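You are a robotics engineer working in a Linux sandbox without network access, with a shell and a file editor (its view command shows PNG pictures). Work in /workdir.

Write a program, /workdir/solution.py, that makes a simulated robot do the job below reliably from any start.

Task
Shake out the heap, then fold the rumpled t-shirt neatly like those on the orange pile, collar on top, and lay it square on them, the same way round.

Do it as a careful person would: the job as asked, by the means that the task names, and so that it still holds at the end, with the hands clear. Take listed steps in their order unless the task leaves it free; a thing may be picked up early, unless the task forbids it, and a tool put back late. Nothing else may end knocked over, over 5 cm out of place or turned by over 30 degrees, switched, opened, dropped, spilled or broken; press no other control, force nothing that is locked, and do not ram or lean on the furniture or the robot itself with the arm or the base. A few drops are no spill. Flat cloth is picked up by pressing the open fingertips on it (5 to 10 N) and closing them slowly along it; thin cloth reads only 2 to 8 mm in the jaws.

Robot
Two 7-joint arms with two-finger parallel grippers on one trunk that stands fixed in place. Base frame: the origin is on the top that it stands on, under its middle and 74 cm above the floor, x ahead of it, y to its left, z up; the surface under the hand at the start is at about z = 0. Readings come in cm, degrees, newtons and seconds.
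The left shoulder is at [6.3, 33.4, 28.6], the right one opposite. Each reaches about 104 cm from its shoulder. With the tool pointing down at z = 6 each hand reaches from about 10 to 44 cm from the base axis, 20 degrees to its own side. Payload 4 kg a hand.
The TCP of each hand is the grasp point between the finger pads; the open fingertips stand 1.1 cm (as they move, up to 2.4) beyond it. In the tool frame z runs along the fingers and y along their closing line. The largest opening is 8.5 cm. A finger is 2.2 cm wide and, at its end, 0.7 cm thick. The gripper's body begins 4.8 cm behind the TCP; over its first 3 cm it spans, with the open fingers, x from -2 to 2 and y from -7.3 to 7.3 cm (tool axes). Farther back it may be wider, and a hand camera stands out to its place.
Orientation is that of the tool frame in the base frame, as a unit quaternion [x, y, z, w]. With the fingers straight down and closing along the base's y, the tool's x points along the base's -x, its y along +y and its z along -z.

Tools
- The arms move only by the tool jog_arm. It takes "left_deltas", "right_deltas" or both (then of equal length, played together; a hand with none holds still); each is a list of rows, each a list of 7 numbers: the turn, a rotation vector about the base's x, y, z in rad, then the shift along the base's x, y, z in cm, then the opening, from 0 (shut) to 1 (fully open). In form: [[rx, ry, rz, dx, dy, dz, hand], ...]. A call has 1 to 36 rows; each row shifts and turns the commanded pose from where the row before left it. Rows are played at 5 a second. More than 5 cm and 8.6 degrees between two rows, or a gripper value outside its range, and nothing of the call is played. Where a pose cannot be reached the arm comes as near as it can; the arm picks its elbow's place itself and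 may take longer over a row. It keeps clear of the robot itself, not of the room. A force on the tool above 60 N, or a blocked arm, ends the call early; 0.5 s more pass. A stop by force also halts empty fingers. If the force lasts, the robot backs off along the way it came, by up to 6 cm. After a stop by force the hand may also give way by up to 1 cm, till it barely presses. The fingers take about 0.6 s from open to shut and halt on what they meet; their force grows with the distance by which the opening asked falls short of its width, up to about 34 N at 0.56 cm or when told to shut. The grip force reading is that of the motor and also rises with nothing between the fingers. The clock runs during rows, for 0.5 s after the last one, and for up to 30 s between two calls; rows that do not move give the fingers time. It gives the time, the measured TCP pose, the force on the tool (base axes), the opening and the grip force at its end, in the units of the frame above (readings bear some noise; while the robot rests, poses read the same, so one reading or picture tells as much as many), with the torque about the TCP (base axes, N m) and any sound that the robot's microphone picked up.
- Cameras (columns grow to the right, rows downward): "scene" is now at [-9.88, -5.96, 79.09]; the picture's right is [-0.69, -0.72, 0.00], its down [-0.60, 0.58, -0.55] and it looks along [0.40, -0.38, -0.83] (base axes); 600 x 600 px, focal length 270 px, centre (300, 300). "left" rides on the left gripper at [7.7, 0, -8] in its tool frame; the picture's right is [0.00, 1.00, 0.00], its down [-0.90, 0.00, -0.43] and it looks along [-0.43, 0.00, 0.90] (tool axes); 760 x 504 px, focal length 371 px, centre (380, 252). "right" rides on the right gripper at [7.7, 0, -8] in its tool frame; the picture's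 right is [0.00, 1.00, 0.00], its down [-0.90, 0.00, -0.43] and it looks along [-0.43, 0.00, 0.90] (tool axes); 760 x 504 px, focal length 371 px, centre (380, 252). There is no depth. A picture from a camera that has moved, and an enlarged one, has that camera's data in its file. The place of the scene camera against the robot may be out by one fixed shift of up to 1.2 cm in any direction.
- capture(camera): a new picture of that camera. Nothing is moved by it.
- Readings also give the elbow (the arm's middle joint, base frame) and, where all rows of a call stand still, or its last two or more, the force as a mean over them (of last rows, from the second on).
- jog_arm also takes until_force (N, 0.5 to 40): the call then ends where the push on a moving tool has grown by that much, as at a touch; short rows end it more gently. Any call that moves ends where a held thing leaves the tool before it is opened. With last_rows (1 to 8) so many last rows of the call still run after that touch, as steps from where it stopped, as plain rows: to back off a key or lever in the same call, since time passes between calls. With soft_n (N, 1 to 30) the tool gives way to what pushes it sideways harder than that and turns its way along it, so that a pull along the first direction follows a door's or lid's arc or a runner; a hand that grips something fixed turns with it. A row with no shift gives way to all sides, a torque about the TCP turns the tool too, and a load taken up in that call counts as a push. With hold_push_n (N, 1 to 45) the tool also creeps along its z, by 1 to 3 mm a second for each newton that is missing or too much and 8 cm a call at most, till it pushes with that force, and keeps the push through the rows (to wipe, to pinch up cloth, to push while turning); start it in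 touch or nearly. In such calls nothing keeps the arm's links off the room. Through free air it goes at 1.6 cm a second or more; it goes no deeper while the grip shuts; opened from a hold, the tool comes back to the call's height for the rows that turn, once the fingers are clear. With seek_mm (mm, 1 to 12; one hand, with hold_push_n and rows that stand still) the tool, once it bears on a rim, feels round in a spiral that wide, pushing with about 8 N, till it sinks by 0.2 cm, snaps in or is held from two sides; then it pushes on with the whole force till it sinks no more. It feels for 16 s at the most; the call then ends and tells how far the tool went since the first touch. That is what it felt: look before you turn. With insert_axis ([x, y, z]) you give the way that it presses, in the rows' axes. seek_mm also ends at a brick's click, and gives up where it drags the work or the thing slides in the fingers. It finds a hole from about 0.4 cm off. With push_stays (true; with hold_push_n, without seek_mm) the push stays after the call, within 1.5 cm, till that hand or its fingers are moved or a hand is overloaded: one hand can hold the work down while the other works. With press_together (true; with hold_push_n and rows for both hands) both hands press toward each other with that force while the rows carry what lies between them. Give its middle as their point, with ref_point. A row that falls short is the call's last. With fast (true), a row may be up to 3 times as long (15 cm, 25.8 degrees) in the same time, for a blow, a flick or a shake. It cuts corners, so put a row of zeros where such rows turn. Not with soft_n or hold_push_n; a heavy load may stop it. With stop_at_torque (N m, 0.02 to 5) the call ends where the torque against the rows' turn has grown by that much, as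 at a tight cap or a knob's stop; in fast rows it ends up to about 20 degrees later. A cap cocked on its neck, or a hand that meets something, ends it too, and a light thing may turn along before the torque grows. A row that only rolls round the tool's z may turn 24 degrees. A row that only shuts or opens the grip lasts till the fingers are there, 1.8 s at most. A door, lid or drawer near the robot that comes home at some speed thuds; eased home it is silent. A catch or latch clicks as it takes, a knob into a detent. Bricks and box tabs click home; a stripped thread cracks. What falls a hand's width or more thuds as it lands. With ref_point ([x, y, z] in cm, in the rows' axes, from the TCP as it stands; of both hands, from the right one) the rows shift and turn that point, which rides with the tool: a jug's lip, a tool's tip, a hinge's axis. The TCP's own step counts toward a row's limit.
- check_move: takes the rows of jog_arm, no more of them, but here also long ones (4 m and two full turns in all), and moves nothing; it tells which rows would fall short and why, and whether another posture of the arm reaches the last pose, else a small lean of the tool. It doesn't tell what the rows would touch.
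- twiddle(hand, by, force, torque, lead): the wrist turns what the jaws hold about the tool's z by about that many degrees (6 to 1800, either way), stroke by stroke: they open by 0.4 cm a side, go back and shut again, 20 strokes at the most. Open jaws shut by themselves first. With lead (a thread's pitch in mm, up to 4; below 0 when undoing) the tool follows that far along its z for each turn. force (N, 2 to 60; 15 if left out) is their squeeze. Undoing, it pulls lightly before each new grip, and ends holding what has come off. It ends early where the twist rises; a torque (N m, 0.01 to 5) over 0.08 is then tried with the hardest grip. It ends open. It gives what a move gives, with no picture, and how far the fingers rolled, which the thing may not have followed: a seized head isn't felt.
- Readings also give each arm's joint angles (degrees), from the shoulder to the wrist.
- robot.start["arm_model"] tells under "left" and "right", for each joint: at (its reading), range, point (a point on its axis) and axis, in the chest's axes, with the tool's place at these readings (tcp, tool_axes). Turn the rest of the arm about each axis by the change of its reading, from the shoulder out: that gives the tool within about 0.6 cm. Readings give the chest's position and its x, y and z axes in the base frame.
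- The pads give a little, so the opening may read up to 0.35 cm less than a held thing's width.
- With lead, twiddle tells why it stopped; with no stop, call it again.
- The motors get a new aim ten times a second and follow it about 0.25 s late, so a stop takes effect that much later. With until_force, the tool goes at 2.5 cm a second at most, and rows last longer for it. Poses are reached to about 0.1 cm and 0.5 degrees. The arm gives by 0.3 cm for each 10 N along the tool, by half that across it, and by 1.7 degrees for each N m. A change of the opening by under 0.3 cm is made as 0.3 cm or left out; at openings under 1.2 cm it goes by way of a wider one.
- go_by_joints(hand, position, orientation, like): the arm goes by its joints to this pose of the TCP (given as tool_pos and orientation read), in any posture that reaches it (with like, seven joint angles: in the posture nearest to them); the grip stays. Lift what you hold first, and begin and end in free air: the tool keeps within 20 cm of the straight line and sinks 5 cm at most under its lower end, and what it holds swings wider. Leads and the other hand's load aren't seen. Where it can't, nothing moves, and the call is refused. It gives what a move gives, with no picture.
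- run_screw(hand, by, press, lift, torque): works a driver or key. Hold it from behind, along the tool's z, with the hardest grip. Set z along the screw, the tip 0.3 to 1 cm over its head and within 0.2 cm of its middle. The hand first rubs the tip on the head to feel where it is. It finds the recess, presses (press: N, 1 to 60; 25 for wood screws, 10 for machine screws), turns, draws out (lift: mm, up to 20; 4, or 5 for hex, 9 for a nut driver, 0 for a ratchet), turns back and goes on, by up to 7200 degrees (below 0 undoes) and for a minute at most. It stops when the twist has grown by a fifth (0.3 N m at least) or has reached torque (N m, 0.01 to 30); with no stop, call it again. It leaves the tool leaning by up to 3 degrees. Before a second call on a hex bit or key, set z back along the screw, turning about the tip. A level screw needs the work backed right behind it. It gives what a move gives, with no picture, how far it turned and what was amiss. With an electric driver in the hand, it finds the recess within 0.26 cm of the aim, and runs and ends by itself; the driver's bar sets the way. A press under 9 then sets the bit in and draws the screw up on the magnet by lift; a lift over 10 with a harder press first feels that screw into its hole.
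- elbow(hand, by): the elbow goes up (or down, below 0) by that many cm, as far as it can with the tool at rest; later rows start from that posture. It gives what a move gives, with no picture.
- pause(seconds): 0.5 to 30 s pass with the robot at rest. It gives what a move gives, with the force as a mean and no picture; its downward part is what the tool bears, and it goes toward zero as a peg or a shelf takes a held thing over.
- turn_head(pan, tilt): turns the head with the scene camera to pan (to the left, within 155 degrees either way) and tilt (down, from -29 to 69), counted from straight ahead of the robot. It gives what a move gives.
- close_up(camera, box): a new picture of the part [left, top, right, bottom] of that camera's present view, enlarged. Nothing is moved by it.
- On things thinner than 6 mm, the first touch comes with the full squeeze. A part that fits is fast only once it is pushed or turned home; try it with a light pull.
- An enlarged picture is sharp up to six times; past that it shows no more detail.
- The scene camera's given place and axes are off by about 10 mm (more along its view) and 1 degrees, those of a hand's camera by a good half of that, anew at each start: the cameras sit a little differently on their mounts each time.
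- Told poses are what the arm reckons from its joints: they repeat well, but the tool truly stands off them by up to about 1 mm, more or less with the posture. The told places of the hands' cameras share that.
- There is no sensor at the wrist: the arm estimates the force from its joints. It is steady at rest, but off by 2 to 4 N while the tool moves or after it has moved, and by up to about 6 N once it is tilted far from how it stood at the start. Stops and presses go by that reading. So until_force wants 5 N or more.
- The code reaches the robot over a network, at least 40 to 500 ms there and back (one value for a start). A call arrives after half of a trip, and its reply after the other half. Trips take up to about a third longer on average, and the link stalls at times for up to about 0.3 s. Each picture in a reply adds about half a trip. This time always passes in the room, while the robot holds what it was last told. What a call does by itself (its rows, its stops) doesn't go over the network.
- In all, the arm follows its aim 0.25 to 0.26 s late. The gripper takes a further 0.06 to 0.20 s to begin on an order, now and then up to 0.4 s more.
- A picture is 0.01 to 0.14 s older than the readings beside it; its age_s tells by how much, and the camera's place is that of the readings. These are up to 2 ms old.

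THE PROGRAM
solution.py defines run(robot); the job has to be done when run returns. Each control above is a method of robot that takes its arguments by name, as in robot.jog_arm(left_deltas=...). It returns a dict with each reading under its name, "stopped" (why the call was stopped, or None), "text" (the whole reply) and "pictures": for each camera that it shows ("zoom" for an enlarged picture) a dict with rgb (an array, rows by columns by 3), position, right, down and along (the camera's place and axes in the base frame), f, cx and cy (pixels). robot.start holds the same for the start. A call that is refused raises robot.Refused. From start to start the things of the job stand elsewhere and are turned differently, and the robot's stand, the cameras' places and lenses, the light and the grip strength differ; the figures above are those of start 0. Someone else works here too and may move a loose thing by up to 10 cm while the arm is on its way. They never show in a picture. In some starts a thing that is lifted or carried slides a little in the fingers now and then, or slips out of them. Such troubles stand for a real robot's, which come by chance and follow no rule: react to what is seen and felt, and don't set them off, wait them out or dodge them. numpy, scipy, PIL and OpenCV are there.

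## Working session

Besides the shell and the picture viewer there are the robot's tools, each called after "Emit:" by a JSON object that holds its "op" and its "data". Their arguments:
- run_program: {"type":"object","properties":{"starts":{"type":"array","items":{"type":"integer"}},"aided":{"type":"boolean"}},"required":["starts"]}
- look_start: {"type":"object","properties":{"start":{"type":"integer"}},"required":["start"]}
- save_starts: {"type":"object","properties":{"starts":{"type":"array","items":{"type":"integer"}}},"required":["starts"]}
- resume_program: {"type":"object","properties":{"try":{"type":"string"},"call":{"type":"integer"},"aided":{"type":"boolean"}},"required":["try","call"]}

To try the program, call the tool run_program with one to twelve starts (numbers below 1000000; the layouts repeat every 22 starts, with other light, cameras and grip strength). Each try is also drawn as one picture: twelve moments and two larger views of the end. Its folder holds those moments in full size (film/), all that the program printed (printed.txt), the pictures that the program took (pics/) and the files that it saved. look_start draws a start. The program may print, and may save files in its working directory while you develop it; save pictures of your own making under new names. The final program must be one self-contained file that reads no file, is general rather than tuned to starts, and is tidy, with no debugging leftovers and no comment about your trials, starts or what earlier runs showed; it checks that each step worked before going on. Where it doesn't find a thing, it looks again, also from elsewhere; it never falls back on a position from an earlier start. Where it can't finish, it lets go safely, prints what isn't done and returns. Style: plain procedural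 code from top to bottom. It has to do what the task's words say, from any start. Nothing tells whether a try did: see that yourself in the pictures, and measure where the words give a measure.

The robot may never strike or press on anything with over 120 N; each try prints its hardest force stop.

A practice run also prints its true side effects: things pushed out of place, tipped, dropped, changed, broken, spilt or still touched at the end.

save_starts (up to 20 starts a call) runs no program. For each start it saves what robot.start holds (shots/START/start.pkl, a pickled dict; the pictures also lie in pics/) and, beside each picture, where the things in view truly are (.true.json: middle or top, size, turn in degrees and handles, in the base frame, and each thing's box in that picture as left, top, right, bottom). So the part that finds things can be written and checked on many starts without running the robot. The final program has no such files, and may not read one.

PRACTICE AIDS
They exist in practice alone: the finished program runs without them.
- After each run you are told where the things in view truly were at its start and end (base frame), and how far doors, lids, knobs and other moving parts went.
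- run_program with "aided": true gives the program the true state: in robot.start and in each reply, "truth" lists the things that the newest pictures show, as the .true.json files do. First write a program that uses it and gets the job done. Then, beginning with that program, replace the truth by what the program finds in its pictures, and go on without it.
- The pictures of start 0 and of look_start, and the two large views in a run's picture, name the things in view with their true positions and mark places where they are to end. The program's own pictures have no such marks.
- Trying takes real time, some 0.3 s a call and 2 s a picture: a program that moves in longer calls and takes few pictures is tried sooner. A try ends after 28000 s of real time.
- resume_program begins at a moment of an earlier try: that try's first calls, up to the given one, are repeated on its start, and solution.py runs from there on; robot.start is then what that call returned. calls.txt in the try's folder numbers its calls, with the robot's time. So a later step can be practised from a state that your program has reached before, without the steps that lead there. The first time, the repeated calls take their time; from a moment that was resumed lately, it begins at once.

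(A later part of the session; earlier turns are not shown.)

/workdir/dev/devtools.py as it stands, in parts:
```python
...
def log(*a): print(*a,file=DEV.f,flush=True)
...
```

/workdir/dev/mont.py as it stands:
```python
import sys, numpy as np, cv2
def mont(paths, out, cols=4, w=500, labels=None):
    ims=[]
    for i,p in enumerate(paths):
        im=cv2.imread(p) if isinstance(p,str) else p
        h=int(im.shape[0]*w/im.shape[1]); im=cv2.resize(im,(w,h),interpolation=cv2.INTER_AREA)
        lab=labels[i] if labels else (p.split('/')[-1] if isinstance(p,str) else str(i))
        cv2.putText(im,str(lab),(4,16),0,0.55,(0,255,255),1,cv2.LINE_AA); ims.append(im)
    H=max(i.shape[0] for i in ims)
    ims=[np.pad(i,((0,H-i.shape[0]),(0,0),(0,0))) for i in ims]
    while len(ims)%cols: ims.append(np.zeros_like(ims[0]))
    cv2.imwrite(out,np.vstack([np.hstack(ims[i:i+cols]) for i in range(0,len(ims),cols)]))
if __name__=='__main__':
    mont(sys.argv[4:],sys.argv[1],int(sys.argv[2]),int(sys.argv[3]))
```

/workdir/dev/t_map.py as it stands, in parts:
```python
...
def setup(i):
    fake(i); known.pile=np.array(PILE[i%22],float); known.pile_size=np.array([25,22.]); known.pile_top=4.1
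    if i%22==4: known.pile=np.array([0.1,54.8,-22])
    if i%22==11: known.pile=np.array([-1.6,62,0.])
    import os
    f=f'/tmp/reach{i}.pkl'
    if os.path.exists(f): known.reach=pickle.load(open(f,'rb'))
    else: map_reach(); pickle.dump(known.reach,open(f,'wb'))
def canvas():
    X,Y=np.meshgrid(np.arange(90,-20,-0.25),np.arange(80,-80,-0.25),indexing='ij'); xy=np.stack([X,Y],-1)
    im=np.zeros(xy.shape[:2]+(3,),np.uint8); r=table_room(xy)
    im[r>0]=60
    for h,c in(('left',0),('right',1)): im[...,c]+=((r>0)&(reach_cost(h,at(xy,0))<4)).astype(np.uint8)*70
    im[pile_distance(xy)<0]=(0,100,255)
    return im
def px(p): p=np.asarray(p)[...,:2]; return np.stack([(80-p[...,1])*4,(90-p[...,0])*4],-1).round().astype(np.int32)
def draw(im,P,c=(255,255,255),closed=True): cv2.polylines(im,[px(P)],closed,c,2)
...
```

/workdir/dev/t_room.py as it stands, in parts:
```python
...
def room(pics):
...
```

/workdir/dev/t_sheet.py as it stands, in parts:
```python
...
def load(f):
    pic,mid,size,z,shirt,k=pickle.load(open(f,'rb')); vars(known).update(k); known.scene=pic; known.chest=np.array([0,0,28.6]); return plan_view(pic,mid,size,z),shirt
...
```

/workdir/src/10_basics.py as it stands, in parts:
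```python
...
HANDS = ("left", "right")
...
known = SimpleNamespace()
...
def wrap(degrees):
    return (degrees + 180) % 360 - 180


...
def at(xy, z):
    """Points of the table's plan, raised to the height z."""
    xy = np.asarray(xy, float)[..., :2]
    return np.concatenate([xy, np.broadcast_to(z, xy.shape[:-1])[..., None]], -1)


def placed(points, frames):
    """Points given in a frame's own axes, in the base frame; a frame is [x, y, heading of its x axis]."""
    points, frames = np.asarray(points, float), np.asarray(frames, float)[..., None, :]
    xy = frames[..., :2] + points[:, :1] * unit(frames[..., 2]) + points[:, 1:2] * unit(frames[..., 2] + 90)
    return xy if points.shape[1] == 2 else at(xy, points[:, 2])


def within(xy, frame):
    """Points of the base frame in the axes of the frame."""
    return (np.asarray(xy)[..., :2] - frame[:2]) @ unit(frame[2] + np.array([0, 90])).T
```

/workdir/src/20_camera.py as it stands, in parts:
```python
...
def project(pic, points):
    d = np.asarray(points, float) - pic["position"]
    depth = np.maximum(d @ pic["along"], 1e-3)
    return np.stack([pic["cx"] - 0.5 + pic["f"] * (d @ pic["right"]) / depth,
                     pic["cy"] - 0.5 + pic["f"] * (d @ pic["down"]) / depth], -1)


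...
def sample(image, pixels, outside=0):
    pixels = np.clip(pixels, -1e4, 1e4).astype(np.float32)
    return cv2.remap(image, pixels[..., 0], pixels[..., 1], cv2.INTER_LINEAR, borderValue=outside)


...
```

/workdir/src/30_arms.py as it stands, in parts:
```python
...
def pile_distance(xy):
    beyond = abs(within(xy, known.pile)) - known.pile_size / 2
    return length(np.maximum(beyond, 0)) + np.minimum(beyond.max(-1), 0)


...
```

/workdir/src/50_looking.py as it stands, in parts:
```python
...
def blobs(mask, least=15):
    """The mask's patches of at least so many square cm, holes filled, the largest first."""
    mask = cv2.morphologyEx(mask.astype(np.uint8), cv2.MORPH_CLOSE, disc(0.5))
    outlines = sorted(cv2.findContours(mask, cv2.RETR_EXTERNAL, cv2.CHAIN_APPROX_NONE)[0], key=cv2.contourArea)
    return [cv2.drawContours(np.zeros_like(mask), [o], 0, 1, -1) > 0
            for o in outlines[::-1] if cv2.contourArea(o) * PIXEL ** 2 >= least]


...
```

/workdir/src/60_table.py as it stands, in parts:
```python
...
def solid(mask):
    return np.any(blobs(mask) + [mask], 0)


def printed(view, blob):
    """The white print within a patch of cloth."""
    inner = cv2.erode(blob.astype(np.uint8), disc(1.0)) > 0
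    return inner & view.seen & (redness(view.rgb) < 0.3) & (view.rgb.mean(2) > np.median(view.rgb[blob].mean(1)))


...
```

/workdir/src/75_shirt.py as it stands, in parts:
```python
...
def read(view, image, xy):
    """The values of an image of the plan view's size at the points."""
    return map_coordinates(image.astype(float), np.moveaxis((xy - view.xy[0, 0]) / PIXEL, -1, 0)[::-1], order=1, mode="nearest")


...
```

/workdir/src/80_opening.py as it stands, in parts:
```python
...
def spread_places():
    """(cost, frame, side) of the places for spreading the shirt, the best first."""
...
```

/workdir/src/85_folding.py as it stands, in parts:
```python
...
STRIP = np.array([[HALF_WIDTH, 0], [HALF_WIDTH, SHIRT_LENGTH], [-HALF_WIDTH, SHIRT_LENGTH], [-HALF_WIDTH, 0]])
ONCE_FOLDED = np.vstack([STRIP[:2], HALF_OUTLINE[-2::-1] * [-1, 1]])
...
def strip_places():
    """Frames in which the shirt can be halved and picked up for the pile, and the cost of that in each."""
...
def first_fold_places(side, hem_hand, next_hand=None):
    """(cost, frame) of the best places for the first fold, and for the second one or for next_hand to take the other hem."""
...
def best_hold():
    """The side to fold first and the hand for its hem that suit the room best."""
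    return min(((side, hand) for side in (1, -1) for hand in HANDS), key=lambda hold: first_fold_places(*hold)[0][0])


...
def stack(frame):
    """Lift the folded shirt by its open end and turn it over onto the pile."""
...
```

View /workdir/view/m.png

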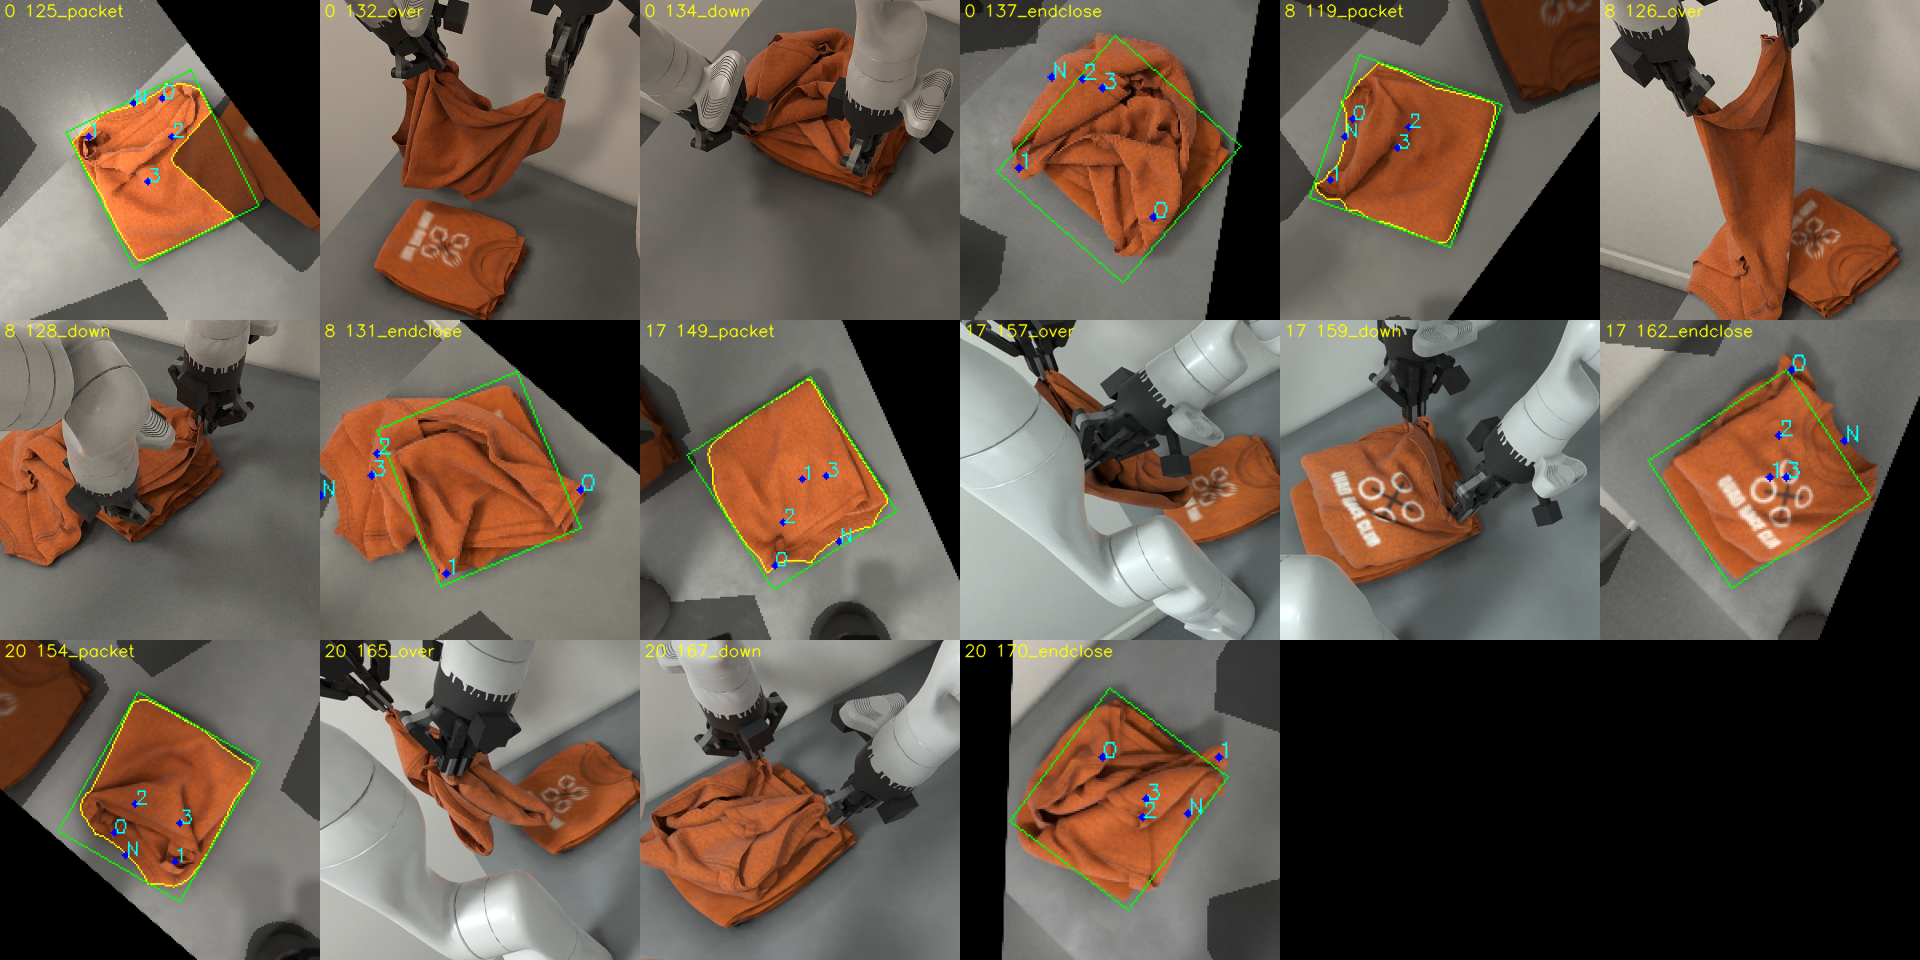

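```bash
cd /workdir; python - <<'E'
import pickle,numpy as np,json
from scipy.spatial.transform import Rotation
np.set_printoptions(precision=2,suppress=True,linewidth=200)
def fl(o): return min(np.sqrt(5.71**2-(o/2-0.49)**2)-3.2,2.45)
for s in (0,8,17,20):
    f=open(f'runs/015_start{s}/calls.pkl','rb'); print('start',s)
    while True:
        try: n,k,r=pickle.load(f)
        except EOFError: break
        if k.get('hold_push_n'):
            out=[]
            for h in('left','right'):
                if h+'_deltas' in k:
                    R=Rotation.from_quat(r[h+'_orientation']).as_matrix()
                    tip=np.array(r[h+'_tool_pos'])+2.45*R[:,2]; z=tip[2]-0.9*abs(R[2,0])
                    out.append(f"{h[0]} z{z:.2f} w{r[h+'_width']:.2f} F{r[h+'_force'][2]:.0f} lean{np.degrees(np.arccos(-R[2,2])):.0f}")
            print('  ',round(r['time']),' | '.join(out))
t=json.load(open('shots/0/pics/000_scene.true.json'))
for x in t['things']: print({k:v for k,v in x.items() if k not in('box',)})
E
ls runs/015_start17; tail -12 runs/015_start17/printed.txt
```

```text
start 0
   77 l z0.17 w0.36 F8 lean0
   104 r z0.29 w0.44 F8 lean10
   143 l z0.21 w0.36 F8 lean1
   166 r z0.12 w0.24 F9 lean20
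   206 l z0.26 w0.36 F8 lean1 | r z0.29 w0.44 F8 lean10
   256 l z0.16 w0.24 F9 lean0 | r z0.14 w0.40 F8 lean20
   275 l z0.35 w0.36 F8 lean20 | r z0.27 w0.24 F10 lean30
   297 l z0.83 w0.52 F10 lean41 | r z0.66 w0.24 F7 lean0
start 8
   83 l z0.18 w0.40 F7 lean0
   112 r z0.45 w0.64 F8 lean10
   147 l z0.13 w0.24 F9 lean0
   169 r z0.18 w0.29 F8 lean10
   210 l z0.24 w0.20 F10 lean20 | r z0.11 w0.20 F7 lean10
   256 l z0.15 w0.48 F6 lean0 | r z0.17 w0.35 F6 lean9
   275 l z0.34 w0.33 F13 lean40 | r z0.32 w0.73 F8 lean10
   297 l z0.38 w0.33 F7 lean0 | r z0.73 w0.33 F7 lean0
start 17
   78 r z0.38 w0.26 F8 lean0
   104 l z0.36 w0.49 F8 lean0
   138 r z0.19 w0.26 F9 lean0
   160 l z0.19 w0.33 F8 lean0
   204 l z0.15 w0.26 F8 lean0 | r z0.28 w0.33 F10 lean41
   255 l z0.17 w0.40 F8 lean10 | r z0.19 w0.40 F11 lean10
   306 l z0.16 w0.40 F10 lean0 | r z0.21 w0.40 F7 lean20
   330 l z0.17 w0.33 F7 lean1 | r z0.27 w0.17 F7 lean30
   359 l z0.63 w0.59 F7 lean10 | r z0.30 w0.53 F9 lean20
start 20
   88 r z0.34 w0.35 F8 lean30
   113 l z0.34 w0.53 F7 lean0
   147 l z0.14 w0.33 F8 lean10
   167 r z0.37 w0.28 F10 lean10
   217 r z0.17 w0.25 F7 lean1
   238 l z0.21 w0.33 F8 lean0
   275 l z0.15 w0.35 F8 lean10 | r z0.21 w0.35 F9 lean20
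   316 l z0.16 w0.28 F7 lean10 | r z0.15 w0.33 F7 lean10
   336 l z0.22 w0.25 F7 lean10 | r z0.27 w0.35 F8 lean10
   360 l z0.46 w0.25 F7 lean20 | r z0.36 w0.47 F8 lean20
{'name': 'orange club t-shirt', 'centre': [36.0, -47.5, 3.5], 'corners': [[48.7, -46.2, 0.4], [31.9, -37.9, 0.6], [24.0, -49.0, 0.7], [38.2, -56.6, 1.0]], 'top_z': 12.8, 'own_corners': [[42.5, -42.9, 0.2], [37.7, -49.0, 0.1], [28.6, -40.8, 0.1], [45.2, -49.5, 0.3]], 'lies_open': 0.17, 'neck': [25.5, -49.1, 0.2]}
{'name': 'folded orange t-shirt', 'centre': [49.7, -25.7, 3.1], 'size': [21.5, 24.4, 2.1], 'yaw': 142.0, 'tilt': 0, 'foot_top_z': [2.1, 4.1]}
{'name': 'folded orange t-shirt', 'centre': [49.5, -27.3, 1.0], 'size': [21.5, 24.4, 2.1], 'yaw': 139.0, 'tilt': 0, 'foot_top_z': [-0.2, 2.2]}
calls.pkl
calls.txt
dbg_012_pile.png
dbg_014_shirt.png
dbg_023_tip.png
dbg_034_tip.png
dbg_048_hang.png
dbg_052_apex.png
dbg_052_sheet.png
dbg_052_shirt.png
dbg_062_tip.png
dbg_077_hang.png
dbg_081_sheet.png
dbg_081_shirt.png
dbg_094_front.png
dbg_098_zhang.png
dbg_103_shirt.png
dbg_103_z.png
dbg_105_sheet.png
dbg_105_shirt.png
dbg_118_front.png
dbg_122_zhang.png
dbg_127_shirt.png
dbg_127_z.png
dbg_134_drawn.png
dbg_139_shirt.png
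dbg_139_strip.png
dbg_147_pile.png
dbg_149_packet.png
dbg_157_over.png
dbg_159_down.png
dbg_162_endclose.png
dbg_164_end.png
film
film.png
front_094.pkl
front_118.pkl
log.txt
pics
printed.txt
solution.py
view_012_pile.pkl
view_014_shirt.pkl
view_023_tip.pkl
view_034_tip.pkl
view_052_apex.pkl
view_052_sheet.pkl
view_052_shirt.pkl
view_062_tip.pkl
view_081_sheet.pkl
view_081_shirt.pkl
view_103_shirt.pkl
view_103_z.pkl
view_105_sheet.pkl
view_105_shirt.pkl
view_127_shirt.pkl
view_127_z.pkl
view_134_drawn.pkl
view_139_shirt.pkl
view_139_strip.pkl
view_147_pile.pkl
view_149_packet.pkl
view_162_endclose.pkl
view_164_end.pkl
Starting over: the first fold has no straight edge.
```

```bash
cd /workdir; python dev/t_fr.py 015 6 5 z,drawn,strip 0 8 17 20 13 6
```

```text
(1240, 1920, 3)
```

View /workdir/view/m.png

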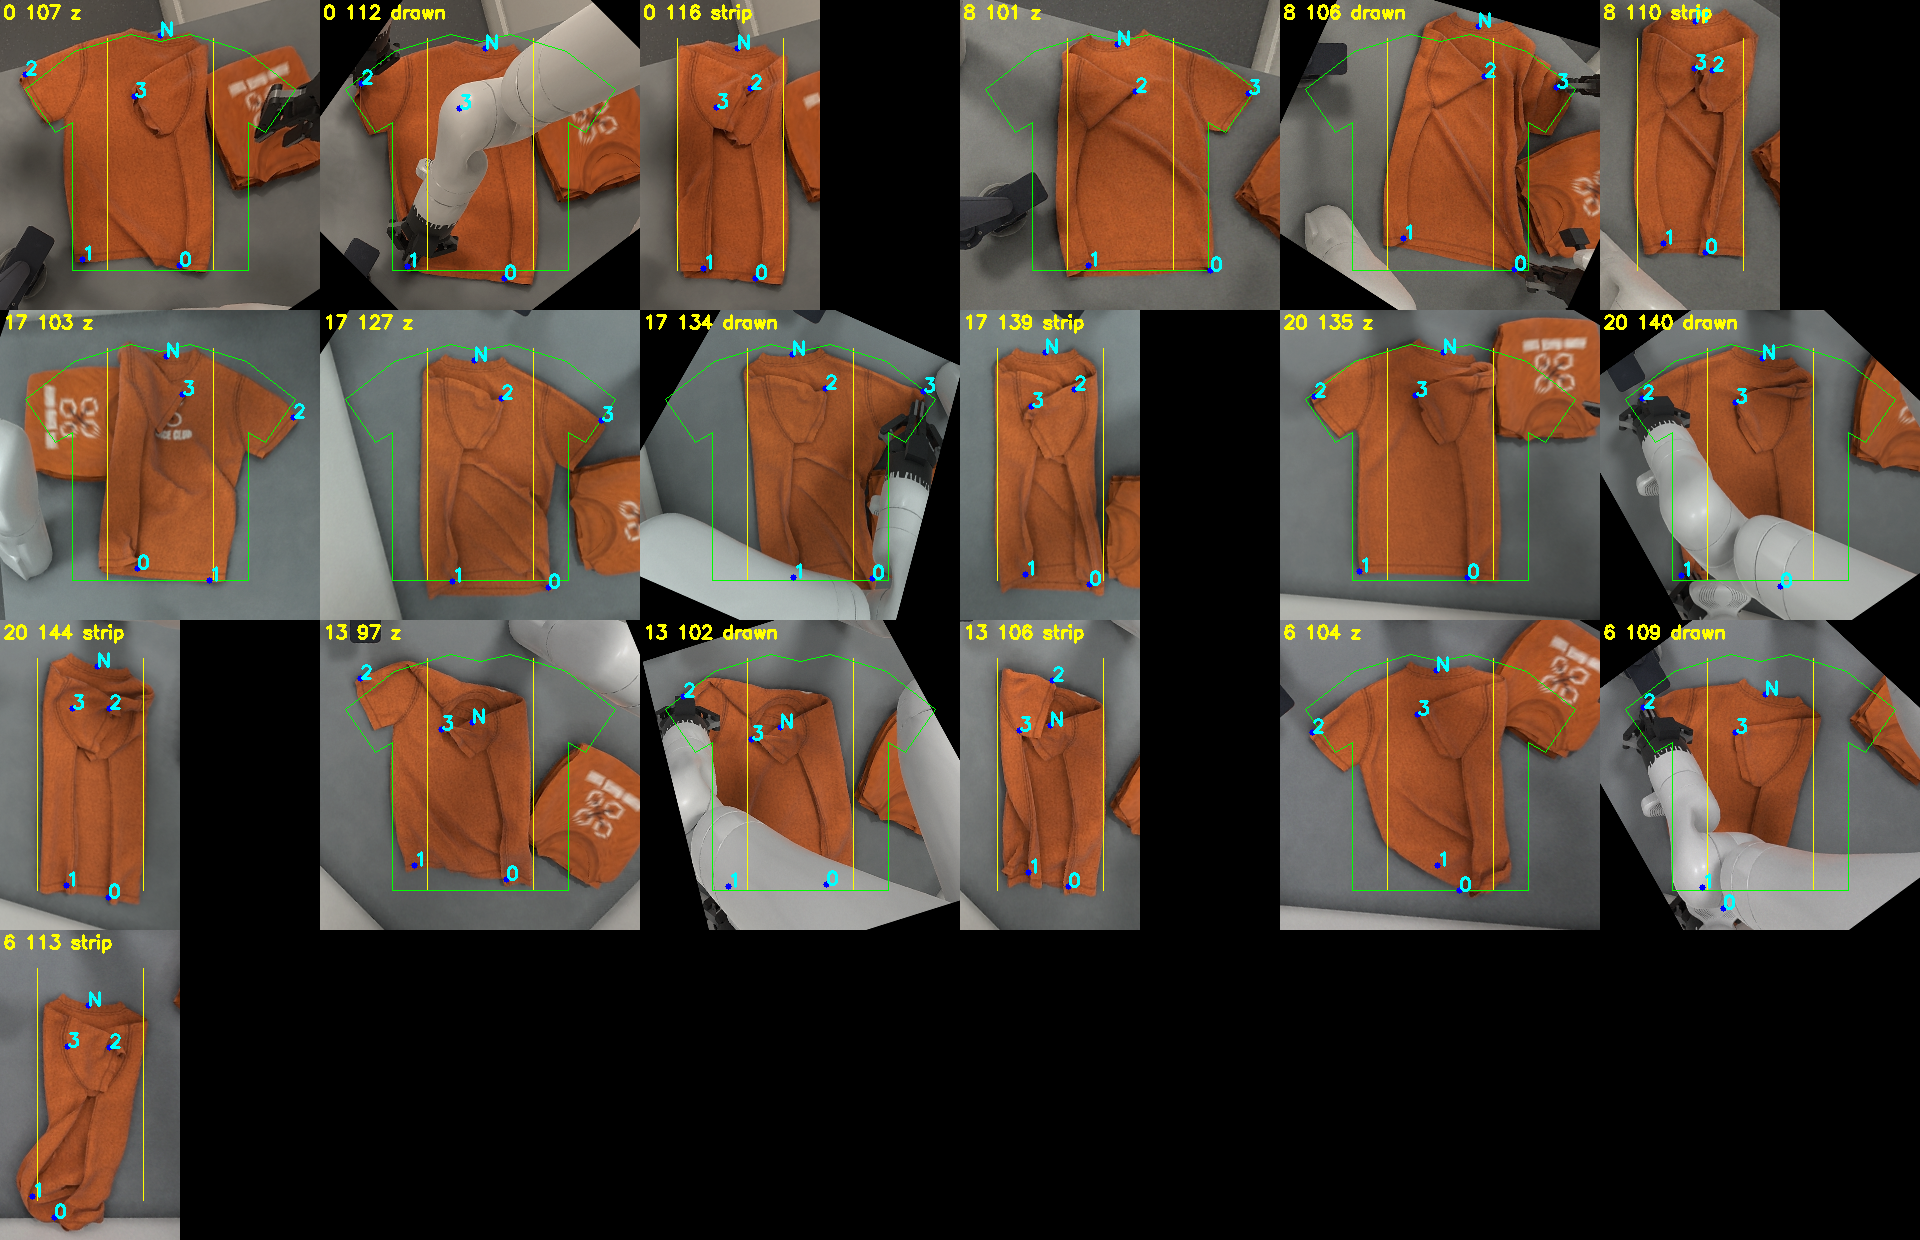

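```bash
cd /workdir; cat dev/t_map.py dev/layouts.py dev/offline.py dev/fakebot.py dev/ed.py dev/mk.sh; ls /tmp/cache | wc -l
```

```text
exec(open('/workdir/dev/offline.py').read())
import json
from mont import mont
HALF=np.array([[17.7,0],[17.6,29.6],[21,27.6],[27,36.3],[17.3,43.8],[6,47.2],[0,45.8]])
OUT=np.vstack([HALF,HALF[-2::-1]*[-1,1]])
def setup(i):
    fake(i); known.pile=np.array(PILE[i%22],float); known.pile_size=np.array([25,22.]); known.pile_top=4.1
    if i%22==4: known.pile=np.array([0.1,54.8,-22])
    if i%22==11: known.pile=np.array([-1.6,62,0.])
    import os
    f=f'/tmp/reach{i}.pkl'
    if os.path.exists(f): known.reach=pickle.load(open(f,'rb'))
    else: map_reach(); pickle.dump(known.reach,open(f,'wb'))
def canvas():
    X,Y=np.meshgrid(np.arange(90,-20,-0.25),np.arange(80,-80,-0.25),indexing='ij'); xy=np.stack([X,Y],-1)
    im=np.zeros(xy.shape[:2]+(3,),np.uint8); r=table_room(xy)
    im[r>0]=60
    for h,c in(('left',0),('right',1)): im[...,c]+=((r>0)&(reach_cost(h,at(xy,0))<4)).astype(np.uint8)*70
    im[pile_distance(xy)<0]=(0,100,255)
    return im
def px(p): p=np.asarray(p)[...,:2]; return np.stack([(80-p[...,1])*4,(90-p[...,0])*4],-1).round().astype(np.int32)
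def draw(im,P,c=(255,255,255),closed=True): cv2.polylines(im,[px(P)],closed,c,2)
if __name__=='__main__':
    ims=[]
    for i in (0,8,1,2,3,5,7,17,4,11,13,20):
        setup(i); im=canvas(); draw(im,placed([[0,0],[12,0]],known.pile),(0,0,0))
        heap=[t['centre'] for t in json.load(open(f'/workdir/shots/{i}/pics/000_scene.true.json'))['things'] if 'club' in t['name']][0]
        cv2.circle(im,tuple(px(heap).tolist()),36,(0,100,255),1)
        for c,f in best_frames(OUT-[0,23],{},count=3): draw(im,placed(OUT-[0,23],f),(255,255,255)); print(i,round(c,1),f,table_room(placed(covered(OUT-[0,23]),f)).min().round(1))
        ims.append(im)
    mont(ims,'/tmp/m.png',4,420,(0,8,1,2,3,5,7,17,4,11,13,20))
import json,numpy as np,pickle,sys
sys.path.insert(0,'/workdir/dev')
ROOM={0:(225,30.2,84.2),1:(315,47.8,70.2),2:(315,44.8,79.8),3:(315,45.8,70.2),4:(0,50.2,78),5:(315,46.8,80.8),6:(315,45,79.2),7:(315,41.2,80.2),8:(225,30.5,84),9:(315,42.8,79.8),10:(315,44.8,77.2),11:(0,50.2,78.8),12:(315,45.8,70.2),13:(315,44.8,79.8),14:(225,30.2,84.2),15:(315,44.2,78.8),16:(315,44.8,79.8),17:(315,45.2,75.2),18:(225,30,84.2),19:(315,45.2,79.8),20:(315,45,80.2),21:(315,45.2,79.2)}
PILE={}
for i in range(22):
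    for c in('scene','left','right'):
        for t in json.load(open(f'/workdir/shots/{i}/pics/000_{c}.true.json'))['things']:
            if 'folded' in t['name'] and t['centre'][2]>2: PILE[i]=(*t['centre'][:2],t['yaw']+90)
PILE.setdefault(4,(0,60,-12)); PILE.setdefault(11,(-1,63,0))
import sys,glob,time,pickle; sys.path.insert(0,'/workdir/dev')
from layouts import ROOM,PILE
exec(''.join(open(f).read() for f in sorted(glob.glob('/workdir/src/*.py'))))
np.set_printoptions(precision=1,suppress=True,linewidth=200)
log=dbg=keep=snap=lambda *a,**k:None
STACK=1
def fake(i):
    s=pickle.load(open(f'/workdir/shots/{i}/start.pkl','rb')); begin(SimpleNamespace(start=s)); known.room=np.array(ROOM[i%22],float); known.scene={k:np.array(v) for k,v in s["pictures"]["scene"].items()}; return s
# kinematic stand-in for catching plain bugs before a real try (exec'd after solution.py)
import pickle
class Bot:
    Refused=RuntimeError
    def __init__(s,i):
        s.start=pickle.load(open(f'/workdir/shots/{i}/start.pkl','rb')); s.r={k:v for k,v in s.start.items() if k!='pictures'}; s.low=(9,None); s.resets=s.short=0
    def jog_arm(s,**k):
        r=s.r=dict(s.r); r['stopped']=None; r['text']=''
        n=len(k.get('left_deltas',k.get('right_deltas',[]))); assert 0<n<=36
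        cs={h:9 for h in HANDS}
        for i in range(n):
            P={}
            for h in HANDS:
                if h+'_deltas' in k:
                    row=k[h+'_deltas'][i]; lim=3 if k.get('fast') else 1
                    assert np.linalg.norm(row[3:6])<=5*lim and np.degrees(np.linalg.norm(row[:3]))<=8.6*lim,row
                    r[h+'_tool_pos']=list(np.add(r[h+'_tool_pos'],row[3:6])); r[h+'_orientation']=list((Rotation.from_rotvec(row[:3])*Rotation.from_quat(r[h+'_orientation'])).as_quat()); r[h+'_width']=max(row[6]*8.5,0.25)
                P[h]=poses_of(r[h+'_tool_pos'],Rotation.from_quat(r[h+'_orientation']),r[h+'_width'])[0]
                j=np.array([r[h+'_joint angles']])
                for _ in range(3): j=stepped(h,j,P[h])
                r[h+'_joint angles']=list(j[0])
                off=np.linalg.norm(chain(h,j)[2][0]-P[h][:3])
                if off>1.5 and h+'_deltas' in k: s.short=max(s.short,round(off,1))
            for h in HANDS:
                c=clearance(h,P[h],arm_shape(OTHER[h],P[OTHER[h]],np.array(r[OTHER[h]+'_joint angles']))[0],np.array(r[h+'_joint angles']))[0]
                cs[h]=min(cs[h],round(c,1))
                if c<s.low[0] and h+'_deltas' in k: s.low=(round(c,1),h,P[h].round(),np.round(r[h+'_joint angles']))
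        r['time']=round(r['time']+0.5+0.2*n,1)
        if os.environ.get('T'): print('\n   ',[f.name for f in _tb.extract_stack()][-5:-2],n,*[f'{h[0]}{P[h].round()} j{np.round(r[h+"_joint angles"])[[0,2,3,5]]} c{cs[h]}' for h in HANDS if h+'_deltas' in k],end='')
        return r
    def go_by_joints(s,hand,position,orientation,like):
        s.r=dict(s.r); s.r[hand+'_joint angles']=like; s.r['time']+=2; s.resets+=1; return s.r
    def elbow(s,hand,by):
        s.r=dict(s.r); j=np.array([s.r[hand+'_joint angles']]); s.r['time']+=1.5; s.resets+=1
        for _ in range(12):
            j[0,2]-=np.sign(j[0,2])*min(max(abs(j[0,2])-20,0),6); j=stepped(hand,j,known.pose[hand],np.arange(7)!=2)
        s.r[hand+'_joint angles']=list(j[0]); return s.r
def sub(f,a,b):
    f='/workdir/src/'+[x for x in __import__('os').listdir('/workdir/src') if x.startswith(f)][0] if f[0].isdigit() else f
    s=open(f).read(); assert s.count(a)==1,(f,s.count(a),a); open(f,'w').write(s.replace(a,b))
#!/bin/bash
# practice build: sources + logging + an experiment
cd /workdir; cat src/*.py dev/devtools.py $1 > solution.py; python3 -m py_compile solution.py && echo built; date
140
```

```bash
cd /workdir; cat > dev/t_pl.py <<'E'
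# t_pl.py LAYOUTS: table maps with the cached places
exec(open('/workdir/dev/t_map.py').read().split("\nif __name__")[0])
import os
def disk(name):
    f0=globals()[name].__wrapped__
    def f(*a):
        p=f'/tmp/cache/{I}_{name}_{"_".join(map(str,a))}.pkl'
        if not os.path.exists(p): pickle.dump(f0(*a),open(p,'wb'))
        return pickle.load(open(p,'rb'))
    globals()[name]=f
for n in('strip_places','first_fold_places','second_fold_costs','spread_places'): disk(n)
ims=[]
for I in map(int,sys.argv[1:]):
    for f in list(globals().values()):
        if hasattr(f,'cache_clear'): f.cache_clear()
    setup(I); known.pile_size=np.array([23,21.])
    if abs(wrap(known.pile[2]-known.room[0]))>90: known.pile[2]+=180
    im=canvas(); draw(im,placed([[0,0],[12,0]],known.pile),(0,0,0))
    fr,co=strip_places(); draw(im,placed(STRIP,fr[0]),(255,255,0)); cv2.circle(im,tuple(px(placed([[0,46]],fr[0]))[0].tolist()),8,(255,255,0),-1)
    s,h=best_hold(); c,f=first_fold_places(s,h)[0]; draw(im,placed(ONCE_FOLDED*[s,1],f))
    c,f,side=spread_places()[0]; draw(im,placed(np.array([[-28,0],[28,0],[7,35],[-7,35]])*[1,side],f),(0,255,255))
    print(I,known.pile,'strip',co[:3].round(),fr[0],{(s,h[0]):round(first_fold_places(s,h)[0][0]) for s in(1,-1) for h in HANDS},'spread',round(c),f,side)
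    ims.append(im)
mont(ims,'/workdir/view/m.png',3,620,sys.argv[1:])
E
ls /tmp/cache | sed 's/_.*//' | sort -u | tr '\n' ' '; time python dev/t_pl.py 0 1 2 4 5 7 8 17 20
```

```text
0 1 13 17 2 3 5 6 7 8 0 [ 49.7 -25.7 232. ] strip [19. 20. 21.] [ 17.1 -29.8 320. ] {(1, 'l'): 171, (1, 'r'): 122, (-1, 'l'): 252, (-1, 'r'): 68} spread 67 [ 19.3 -14.5 120. ] -1
1 [ 32.7  38.8 -41. ] strip [20. 22. 23.] [ 57.8  28.9 130. ] {(1, 'l'): 92, (1, 'r'): 137, (-1, 'l'): 67, (-1, 'r'): 141} spread 17 [52.9 -5.  40. ] 1
2 [ 37.1  38.1 -50. ] strip [34. 36. 40.] [ 58.1  21.6 120. ] {(1, 'l'): 144, (1, 'r'): 198, (-1, 'l'): 103, (-1, 'r'): 169} spread 60 [52.9 -1.  40. ] 1
4 [  0.1  54.8 -22. ] strip [31. 60. 66.] [ 28.   42.9 170. ] {(1, 'l'): 413, (1, 'r'): 466, (-1, 'l'): 448, (-1, 'r'): 377} spread 45 [47. 22. 90.] 1
5 [ 39.1  48.3 -44. ] strip [19. 21. 21.] [ 52.9  27.8 140. ] {(1, 'l'): 66, (1, 'r'): 84, (-1, 'l'): 63, (-1, 'r'): 87} spread 4 [54.9 -1.  40. ] 1
7 [ 38.9  46.  -29. ] strip [45. 47. 50.] [ 61.8  32.9 130. ] {(1, 'l'): 117, (1, 'r'): 125, (-1, 'l'): 151, (-1, 'r'): 204} spread 36 [48.9 -1.  40. ] 1
8 [ 54.9 -25.  204. ] strip [19. 20. 20.] [ 17.1 -29.8 320. ] {(1, 'l'): 171, (1, 'r'): 108, (-1, 'l'): 228, (-1, 'r'): 67} spread 44 [ 19.3 -14.5 120. ] -1
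17 [ 31.6  39.7 -48. ] strip [23. 26. 26.] [ 55.8  28.9 130. ] {(1, 'l'): 116, (1, 'r'): 609, (-1, 'l'): 83, (-1, 'r'): 219} spread 20 [50.9 -3.  40. ] 1
20 [ 40.3  44.4 -37. ] strip [22. 31. 31.] [ 57.8  24.9 130. ] {(1, 'l'): 114, (1, 'r'): 121, (-1, 'l'): 90, (-1, 'r'): 113} spread 23 [11.3 17.  80. ] -1
real	0m47.610s
user	0m47.242s
sys	0m0.536s
```

View /workdir/view/m.png

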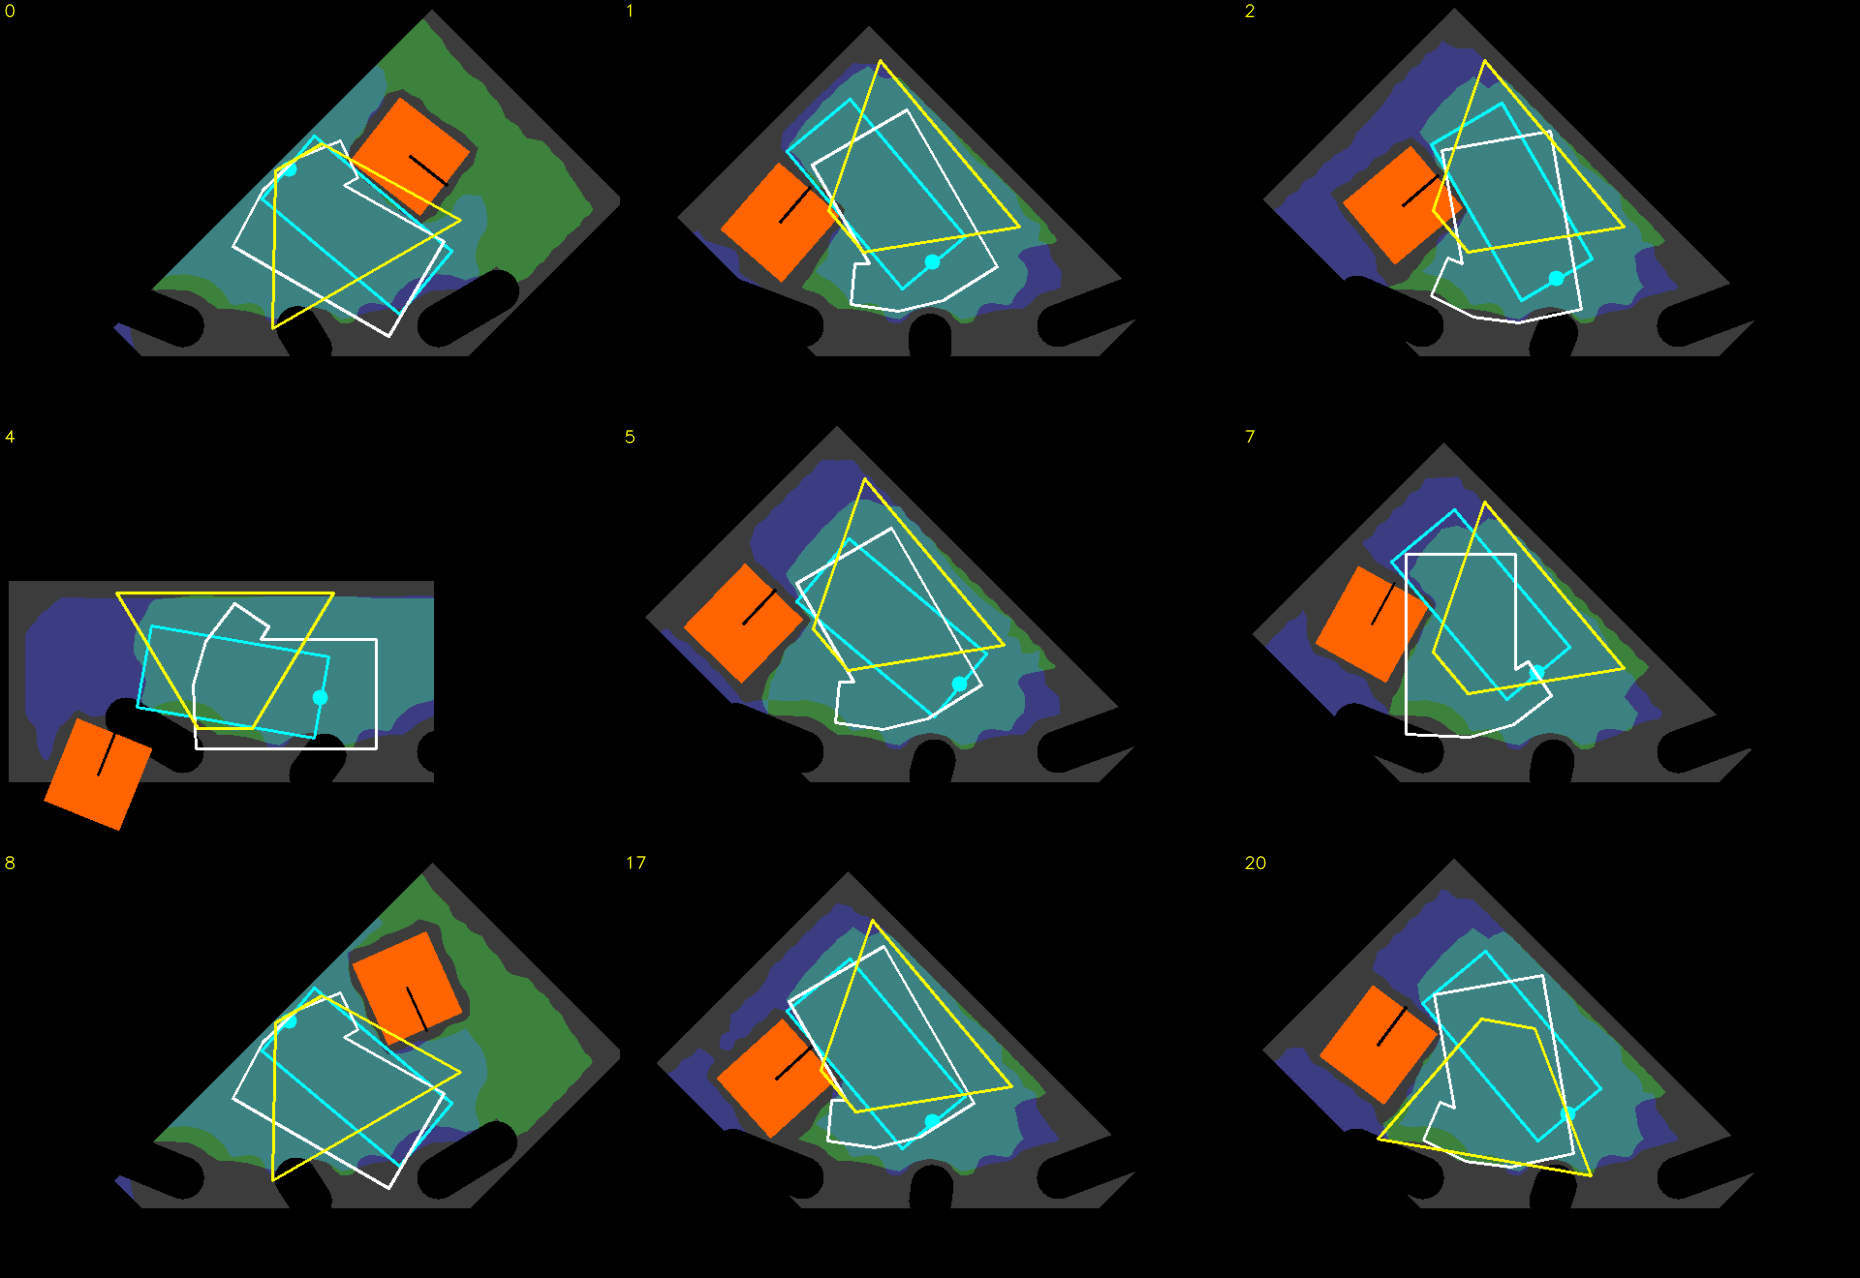

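```bash
cd /workdir; cat > /tmp/a.py <<'E'
exec(open('/workdir/dev/t_sheet.py').read().split("\nif __name__")[0])
import json,re
ims=[];labs=[]
for d in sorted(glob.glob('/workdir/runs/015_start*')):
    s=int(d.split('start')[-1]); f=sorted(glob.glob(d+'/view_*_pile.pkl'))[0]
    v,_=load(f); T=np.array(PILE[s],float)
    if abs(wrap(T[2]-known.room[0]))>90: T[2]+=180
    blob=blobs(solid(v.cloth&(pile_distance(v.xy)<3)),250)[0]
    p=within(v.xy[printed(v,blob)],T); q=within(v.xy[blob],T)
    print(s,within(known.pile[:2],T),wrap(known.pile[2]-T[2]).round(1),known.pile_size,round(known.pile_top,1),'print',p.mean(0),np.percentile(p,[1,99],0).T.ravel(),round(len(p)/16),'sil',np.percentile(q,[.3,99.7],0).T.ravel())
    g=np.stack(np.meshgrid(np.arange(-16,16,.1),np.arange(-16,16,.1),indexing='ij'),-1)[::-1,::-1]
    im=sample(v.pic['rgb'],project(v.pic,at(placed(g.reshape(-1,2),T),4.1).reshape(320,320,3)))[...,::-1].copy()
    cv2.rectangle(im,(160-107,160-122),(160+107,160+122),(0,255,0),1); ims.append(im); labs.append(s)
mont(ims,'/workdir/view/m.png',6,320,labs)
for d in sorted(glob.glob('/workdir/runs/015_start*')):
    fr=None
    for l in open(d+'/log.txt'):
        m=re.match(r'spread \S+ \[(.*)\] (\S+) (\S+)',l)
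        if m and (fr is None or done or float(m[3])<best): fr=np.array(m[1].split(),float); side=int(m[2]); best=float(m[3]); done=False
        m=re.match(r'\s+own (.*) neck (\[.*?\])',l)
        if m: own=np.array(eval(m[1])+[eval(m[2])])
        if l.startswith('sheet') and fr is not None:
            done=True
            if float(l.split()[1])<0.85: print(d[-7:],l.split()[1],fr,side,(within(own,fr)*[1,side]).round().tolist())
E
python /tmp/a.py
```

```text
0 [0.1 0.2] -1.8 [23.  20.8] 4.4 print [-4.2  0.8] [-7.4  2.3 -5.   6.3] 37 sil [-11.2  11.6 -10.1  10.1]
1 [0.2 0.3] -2.0 [22.6 20.7] 4.2 print [-3.8  0.7] [-7.4  2.3 -5.   6.1] 42 sil [-11.   11.5  -9.9  10.2]
13 [ 0.1 -0.1] -1.7 [23.1 20.9] 3.6 print [-3.9  0.5] [-7.5  2.3 -5.3  6.1] 45 sil [-11.3  11.6 -10.3  10. ]
17 [0.  0.2] -1.4 [23.2 21. ] 4.2 print [-4.2  0.6] [-7.7  2.1 -5.2  6.1] 41 sil [-11.4  11.5 -10.2  10.4]
2 [0.1 0.1] -2.1 [23.  20.9] 3.2 print [-4.   0.6] [-7.7  2.2 -5.2  6.2] 47 sil [-11.2  11.6 -10.2  10.1]
20 [-0.3  0.1] -1.7 [23.  20.7] 3.8 print [-4.4  0.7] [-8.   1.8 -5.1  6.2] 42 sil [-11.6  11.1 -10.1  10. ]
3 [0.4 0.4] -3.9 [23.2 21.5] 3.8 print [-4.3  0.5] [-7.7  2.2 -5.3  6.1] 38 sil [-11.2  12.1 -10.3  10.4]
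5 [0.6 0.2] -1.0 [22.3 20.2] 4.0 print [-3.5  0.7] [-6.9  2.6 -5.   6.1] 40 sil [-10.4  11.7  -9.9   9.9]
6 [0.4 0.2] -2.6 [22.9 20.7] 4.4 print [-3.7  0.7] [-7.5  2.4 -5.   6.3] 51 sil [-11.   11.9 -10.   10.1]
7 [ 0.3 -0.2] -0.1 [22.8 20.3] 4.6 print [-3.5  0.3] [-7.4  2.4 -5.4  5.8] 51 sil [-10.9  11.5 -10.2   9.6]
8 [-0.  -0.2] -1.4 [23.2 20.9] 3.8 print [-4.6  0.5] [-7.5  2.1 -5.4  6. ] 33 sil [-11.4  11.5 -10.5  10. ]
9 [0.2 0.6] -3.7 [22.3 20.6] 4.6 print [-4.   0.9] [-7.3  2.2 -4.7  6.3] 38 sil [-10.9  11.4  -9.6  10.3]
_start0 0.63 [ 19.3 -14.5 120. ] -1 [[-5.0, 15.0], [-26.0, -2.0], [-13.0, 31.0], [27.0, -1.0], [13.0, 23.0]]
_start0 0.69 [ 19.3 -14.5 120. ] -1 [[-29.0, 1.0], [-5.0, 19.0], [28.0, 3.0], [-10.0, 31.0], [16.0, 22.0]]
_start1 0.75 [42.5 -2.7 30. ] 1 [[28.0, -1.0], [3.0, 17.0], [-27.0, -3.0], [7.0, 31.0], [-16.0, 21.0]]
_start1 0.81 [42.5 -2.7 30. ] 1 [[27.0, 0.0], [4.0, 22.0], [-23.0, 1.0], [8.0, 30.0], [-17.0, 20.0]]
start17 0.77 [50.9 -3.  40. ] 1 [[28.0, -0.0], [5.0, 21.0], [-27.0, 2.0], [10.0, 32.0], [-16.0, 22.0]]
_start2 0.55 [52.9 -1.  40. ] 1 [[30.0, -1.0], [7.0, 18.0], [-29.0, 1.0], [14.0, 27.0], [-13.0, 22.0]]
_start2 0.73 [52.9 -1.  40. ] 1 [[26.0, -0.0], [3.0, 23.0], [-28.0, 0.0], [9.0, 30.0], [-16.0, 22.0]]
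start20 0.7 [52.9 -1.  40. ] 1 [[-29.0, -4.0], [-4.0, 15.0], [27.0, -2.0], [-13.0, 30.0], [14.0, 22.0]]
_start3 0.38 [44.5 -2.7 30. ] 1 [[27.0, -0.0], [3.0, 20.0], [-25.0, 2.0], [8.0, 30.0], [-17.0, 21.0]]
_start5 0.8 [52.9 -1.  40. ] 1 [[28.0, 2.0], [6.0, 18.0], [-27.0, -2.0], [12.0, 31.0], [-15.0, 22.0]]
_start5 0.55 [52.9 -1.  40. ] 1 [[5.0, 20.0], [27.0, -2.0], [14.0, 28.0], [-30.0, 1.0], [-13.0, 21.0]]
_start6 0.66 [50.9 -3.  40. ] 1 [[-28.0, -1.0], [-3.0, 20.0], [26.0, -1.0], [-11.0, 30.0], [15.0, 20.0]]
_start7 0.56 [51.   5.1 50. ] 1 [[28.0, -1.0], [4.0, 17.0], [-29.0, -2.0], [10.0, 32.0], [-16.0, 21.0]]
_start8 0.78 [ 19.3 -14.5 120. ] -1 [[-17.0, 33.0], [17.0, 35.0], [26.0, 1.0], [-24.0, 1.0], [-0.0, 12.0]]
_start9 0.53 [52.9 -1.  40. ] 1 [[-27.0, 1.0], [-4.0, 23.0], [29.0, 5.0], [-6.0, 28.0], [19.0, 14.0]]
_start9 0.67 [52.9 -1.  40. ] 1 [[3.0, 18.0], [27.0, -2.0], [15.0, 30.0], [-26.0, -0.0], [-12.0, 22.0]]
```

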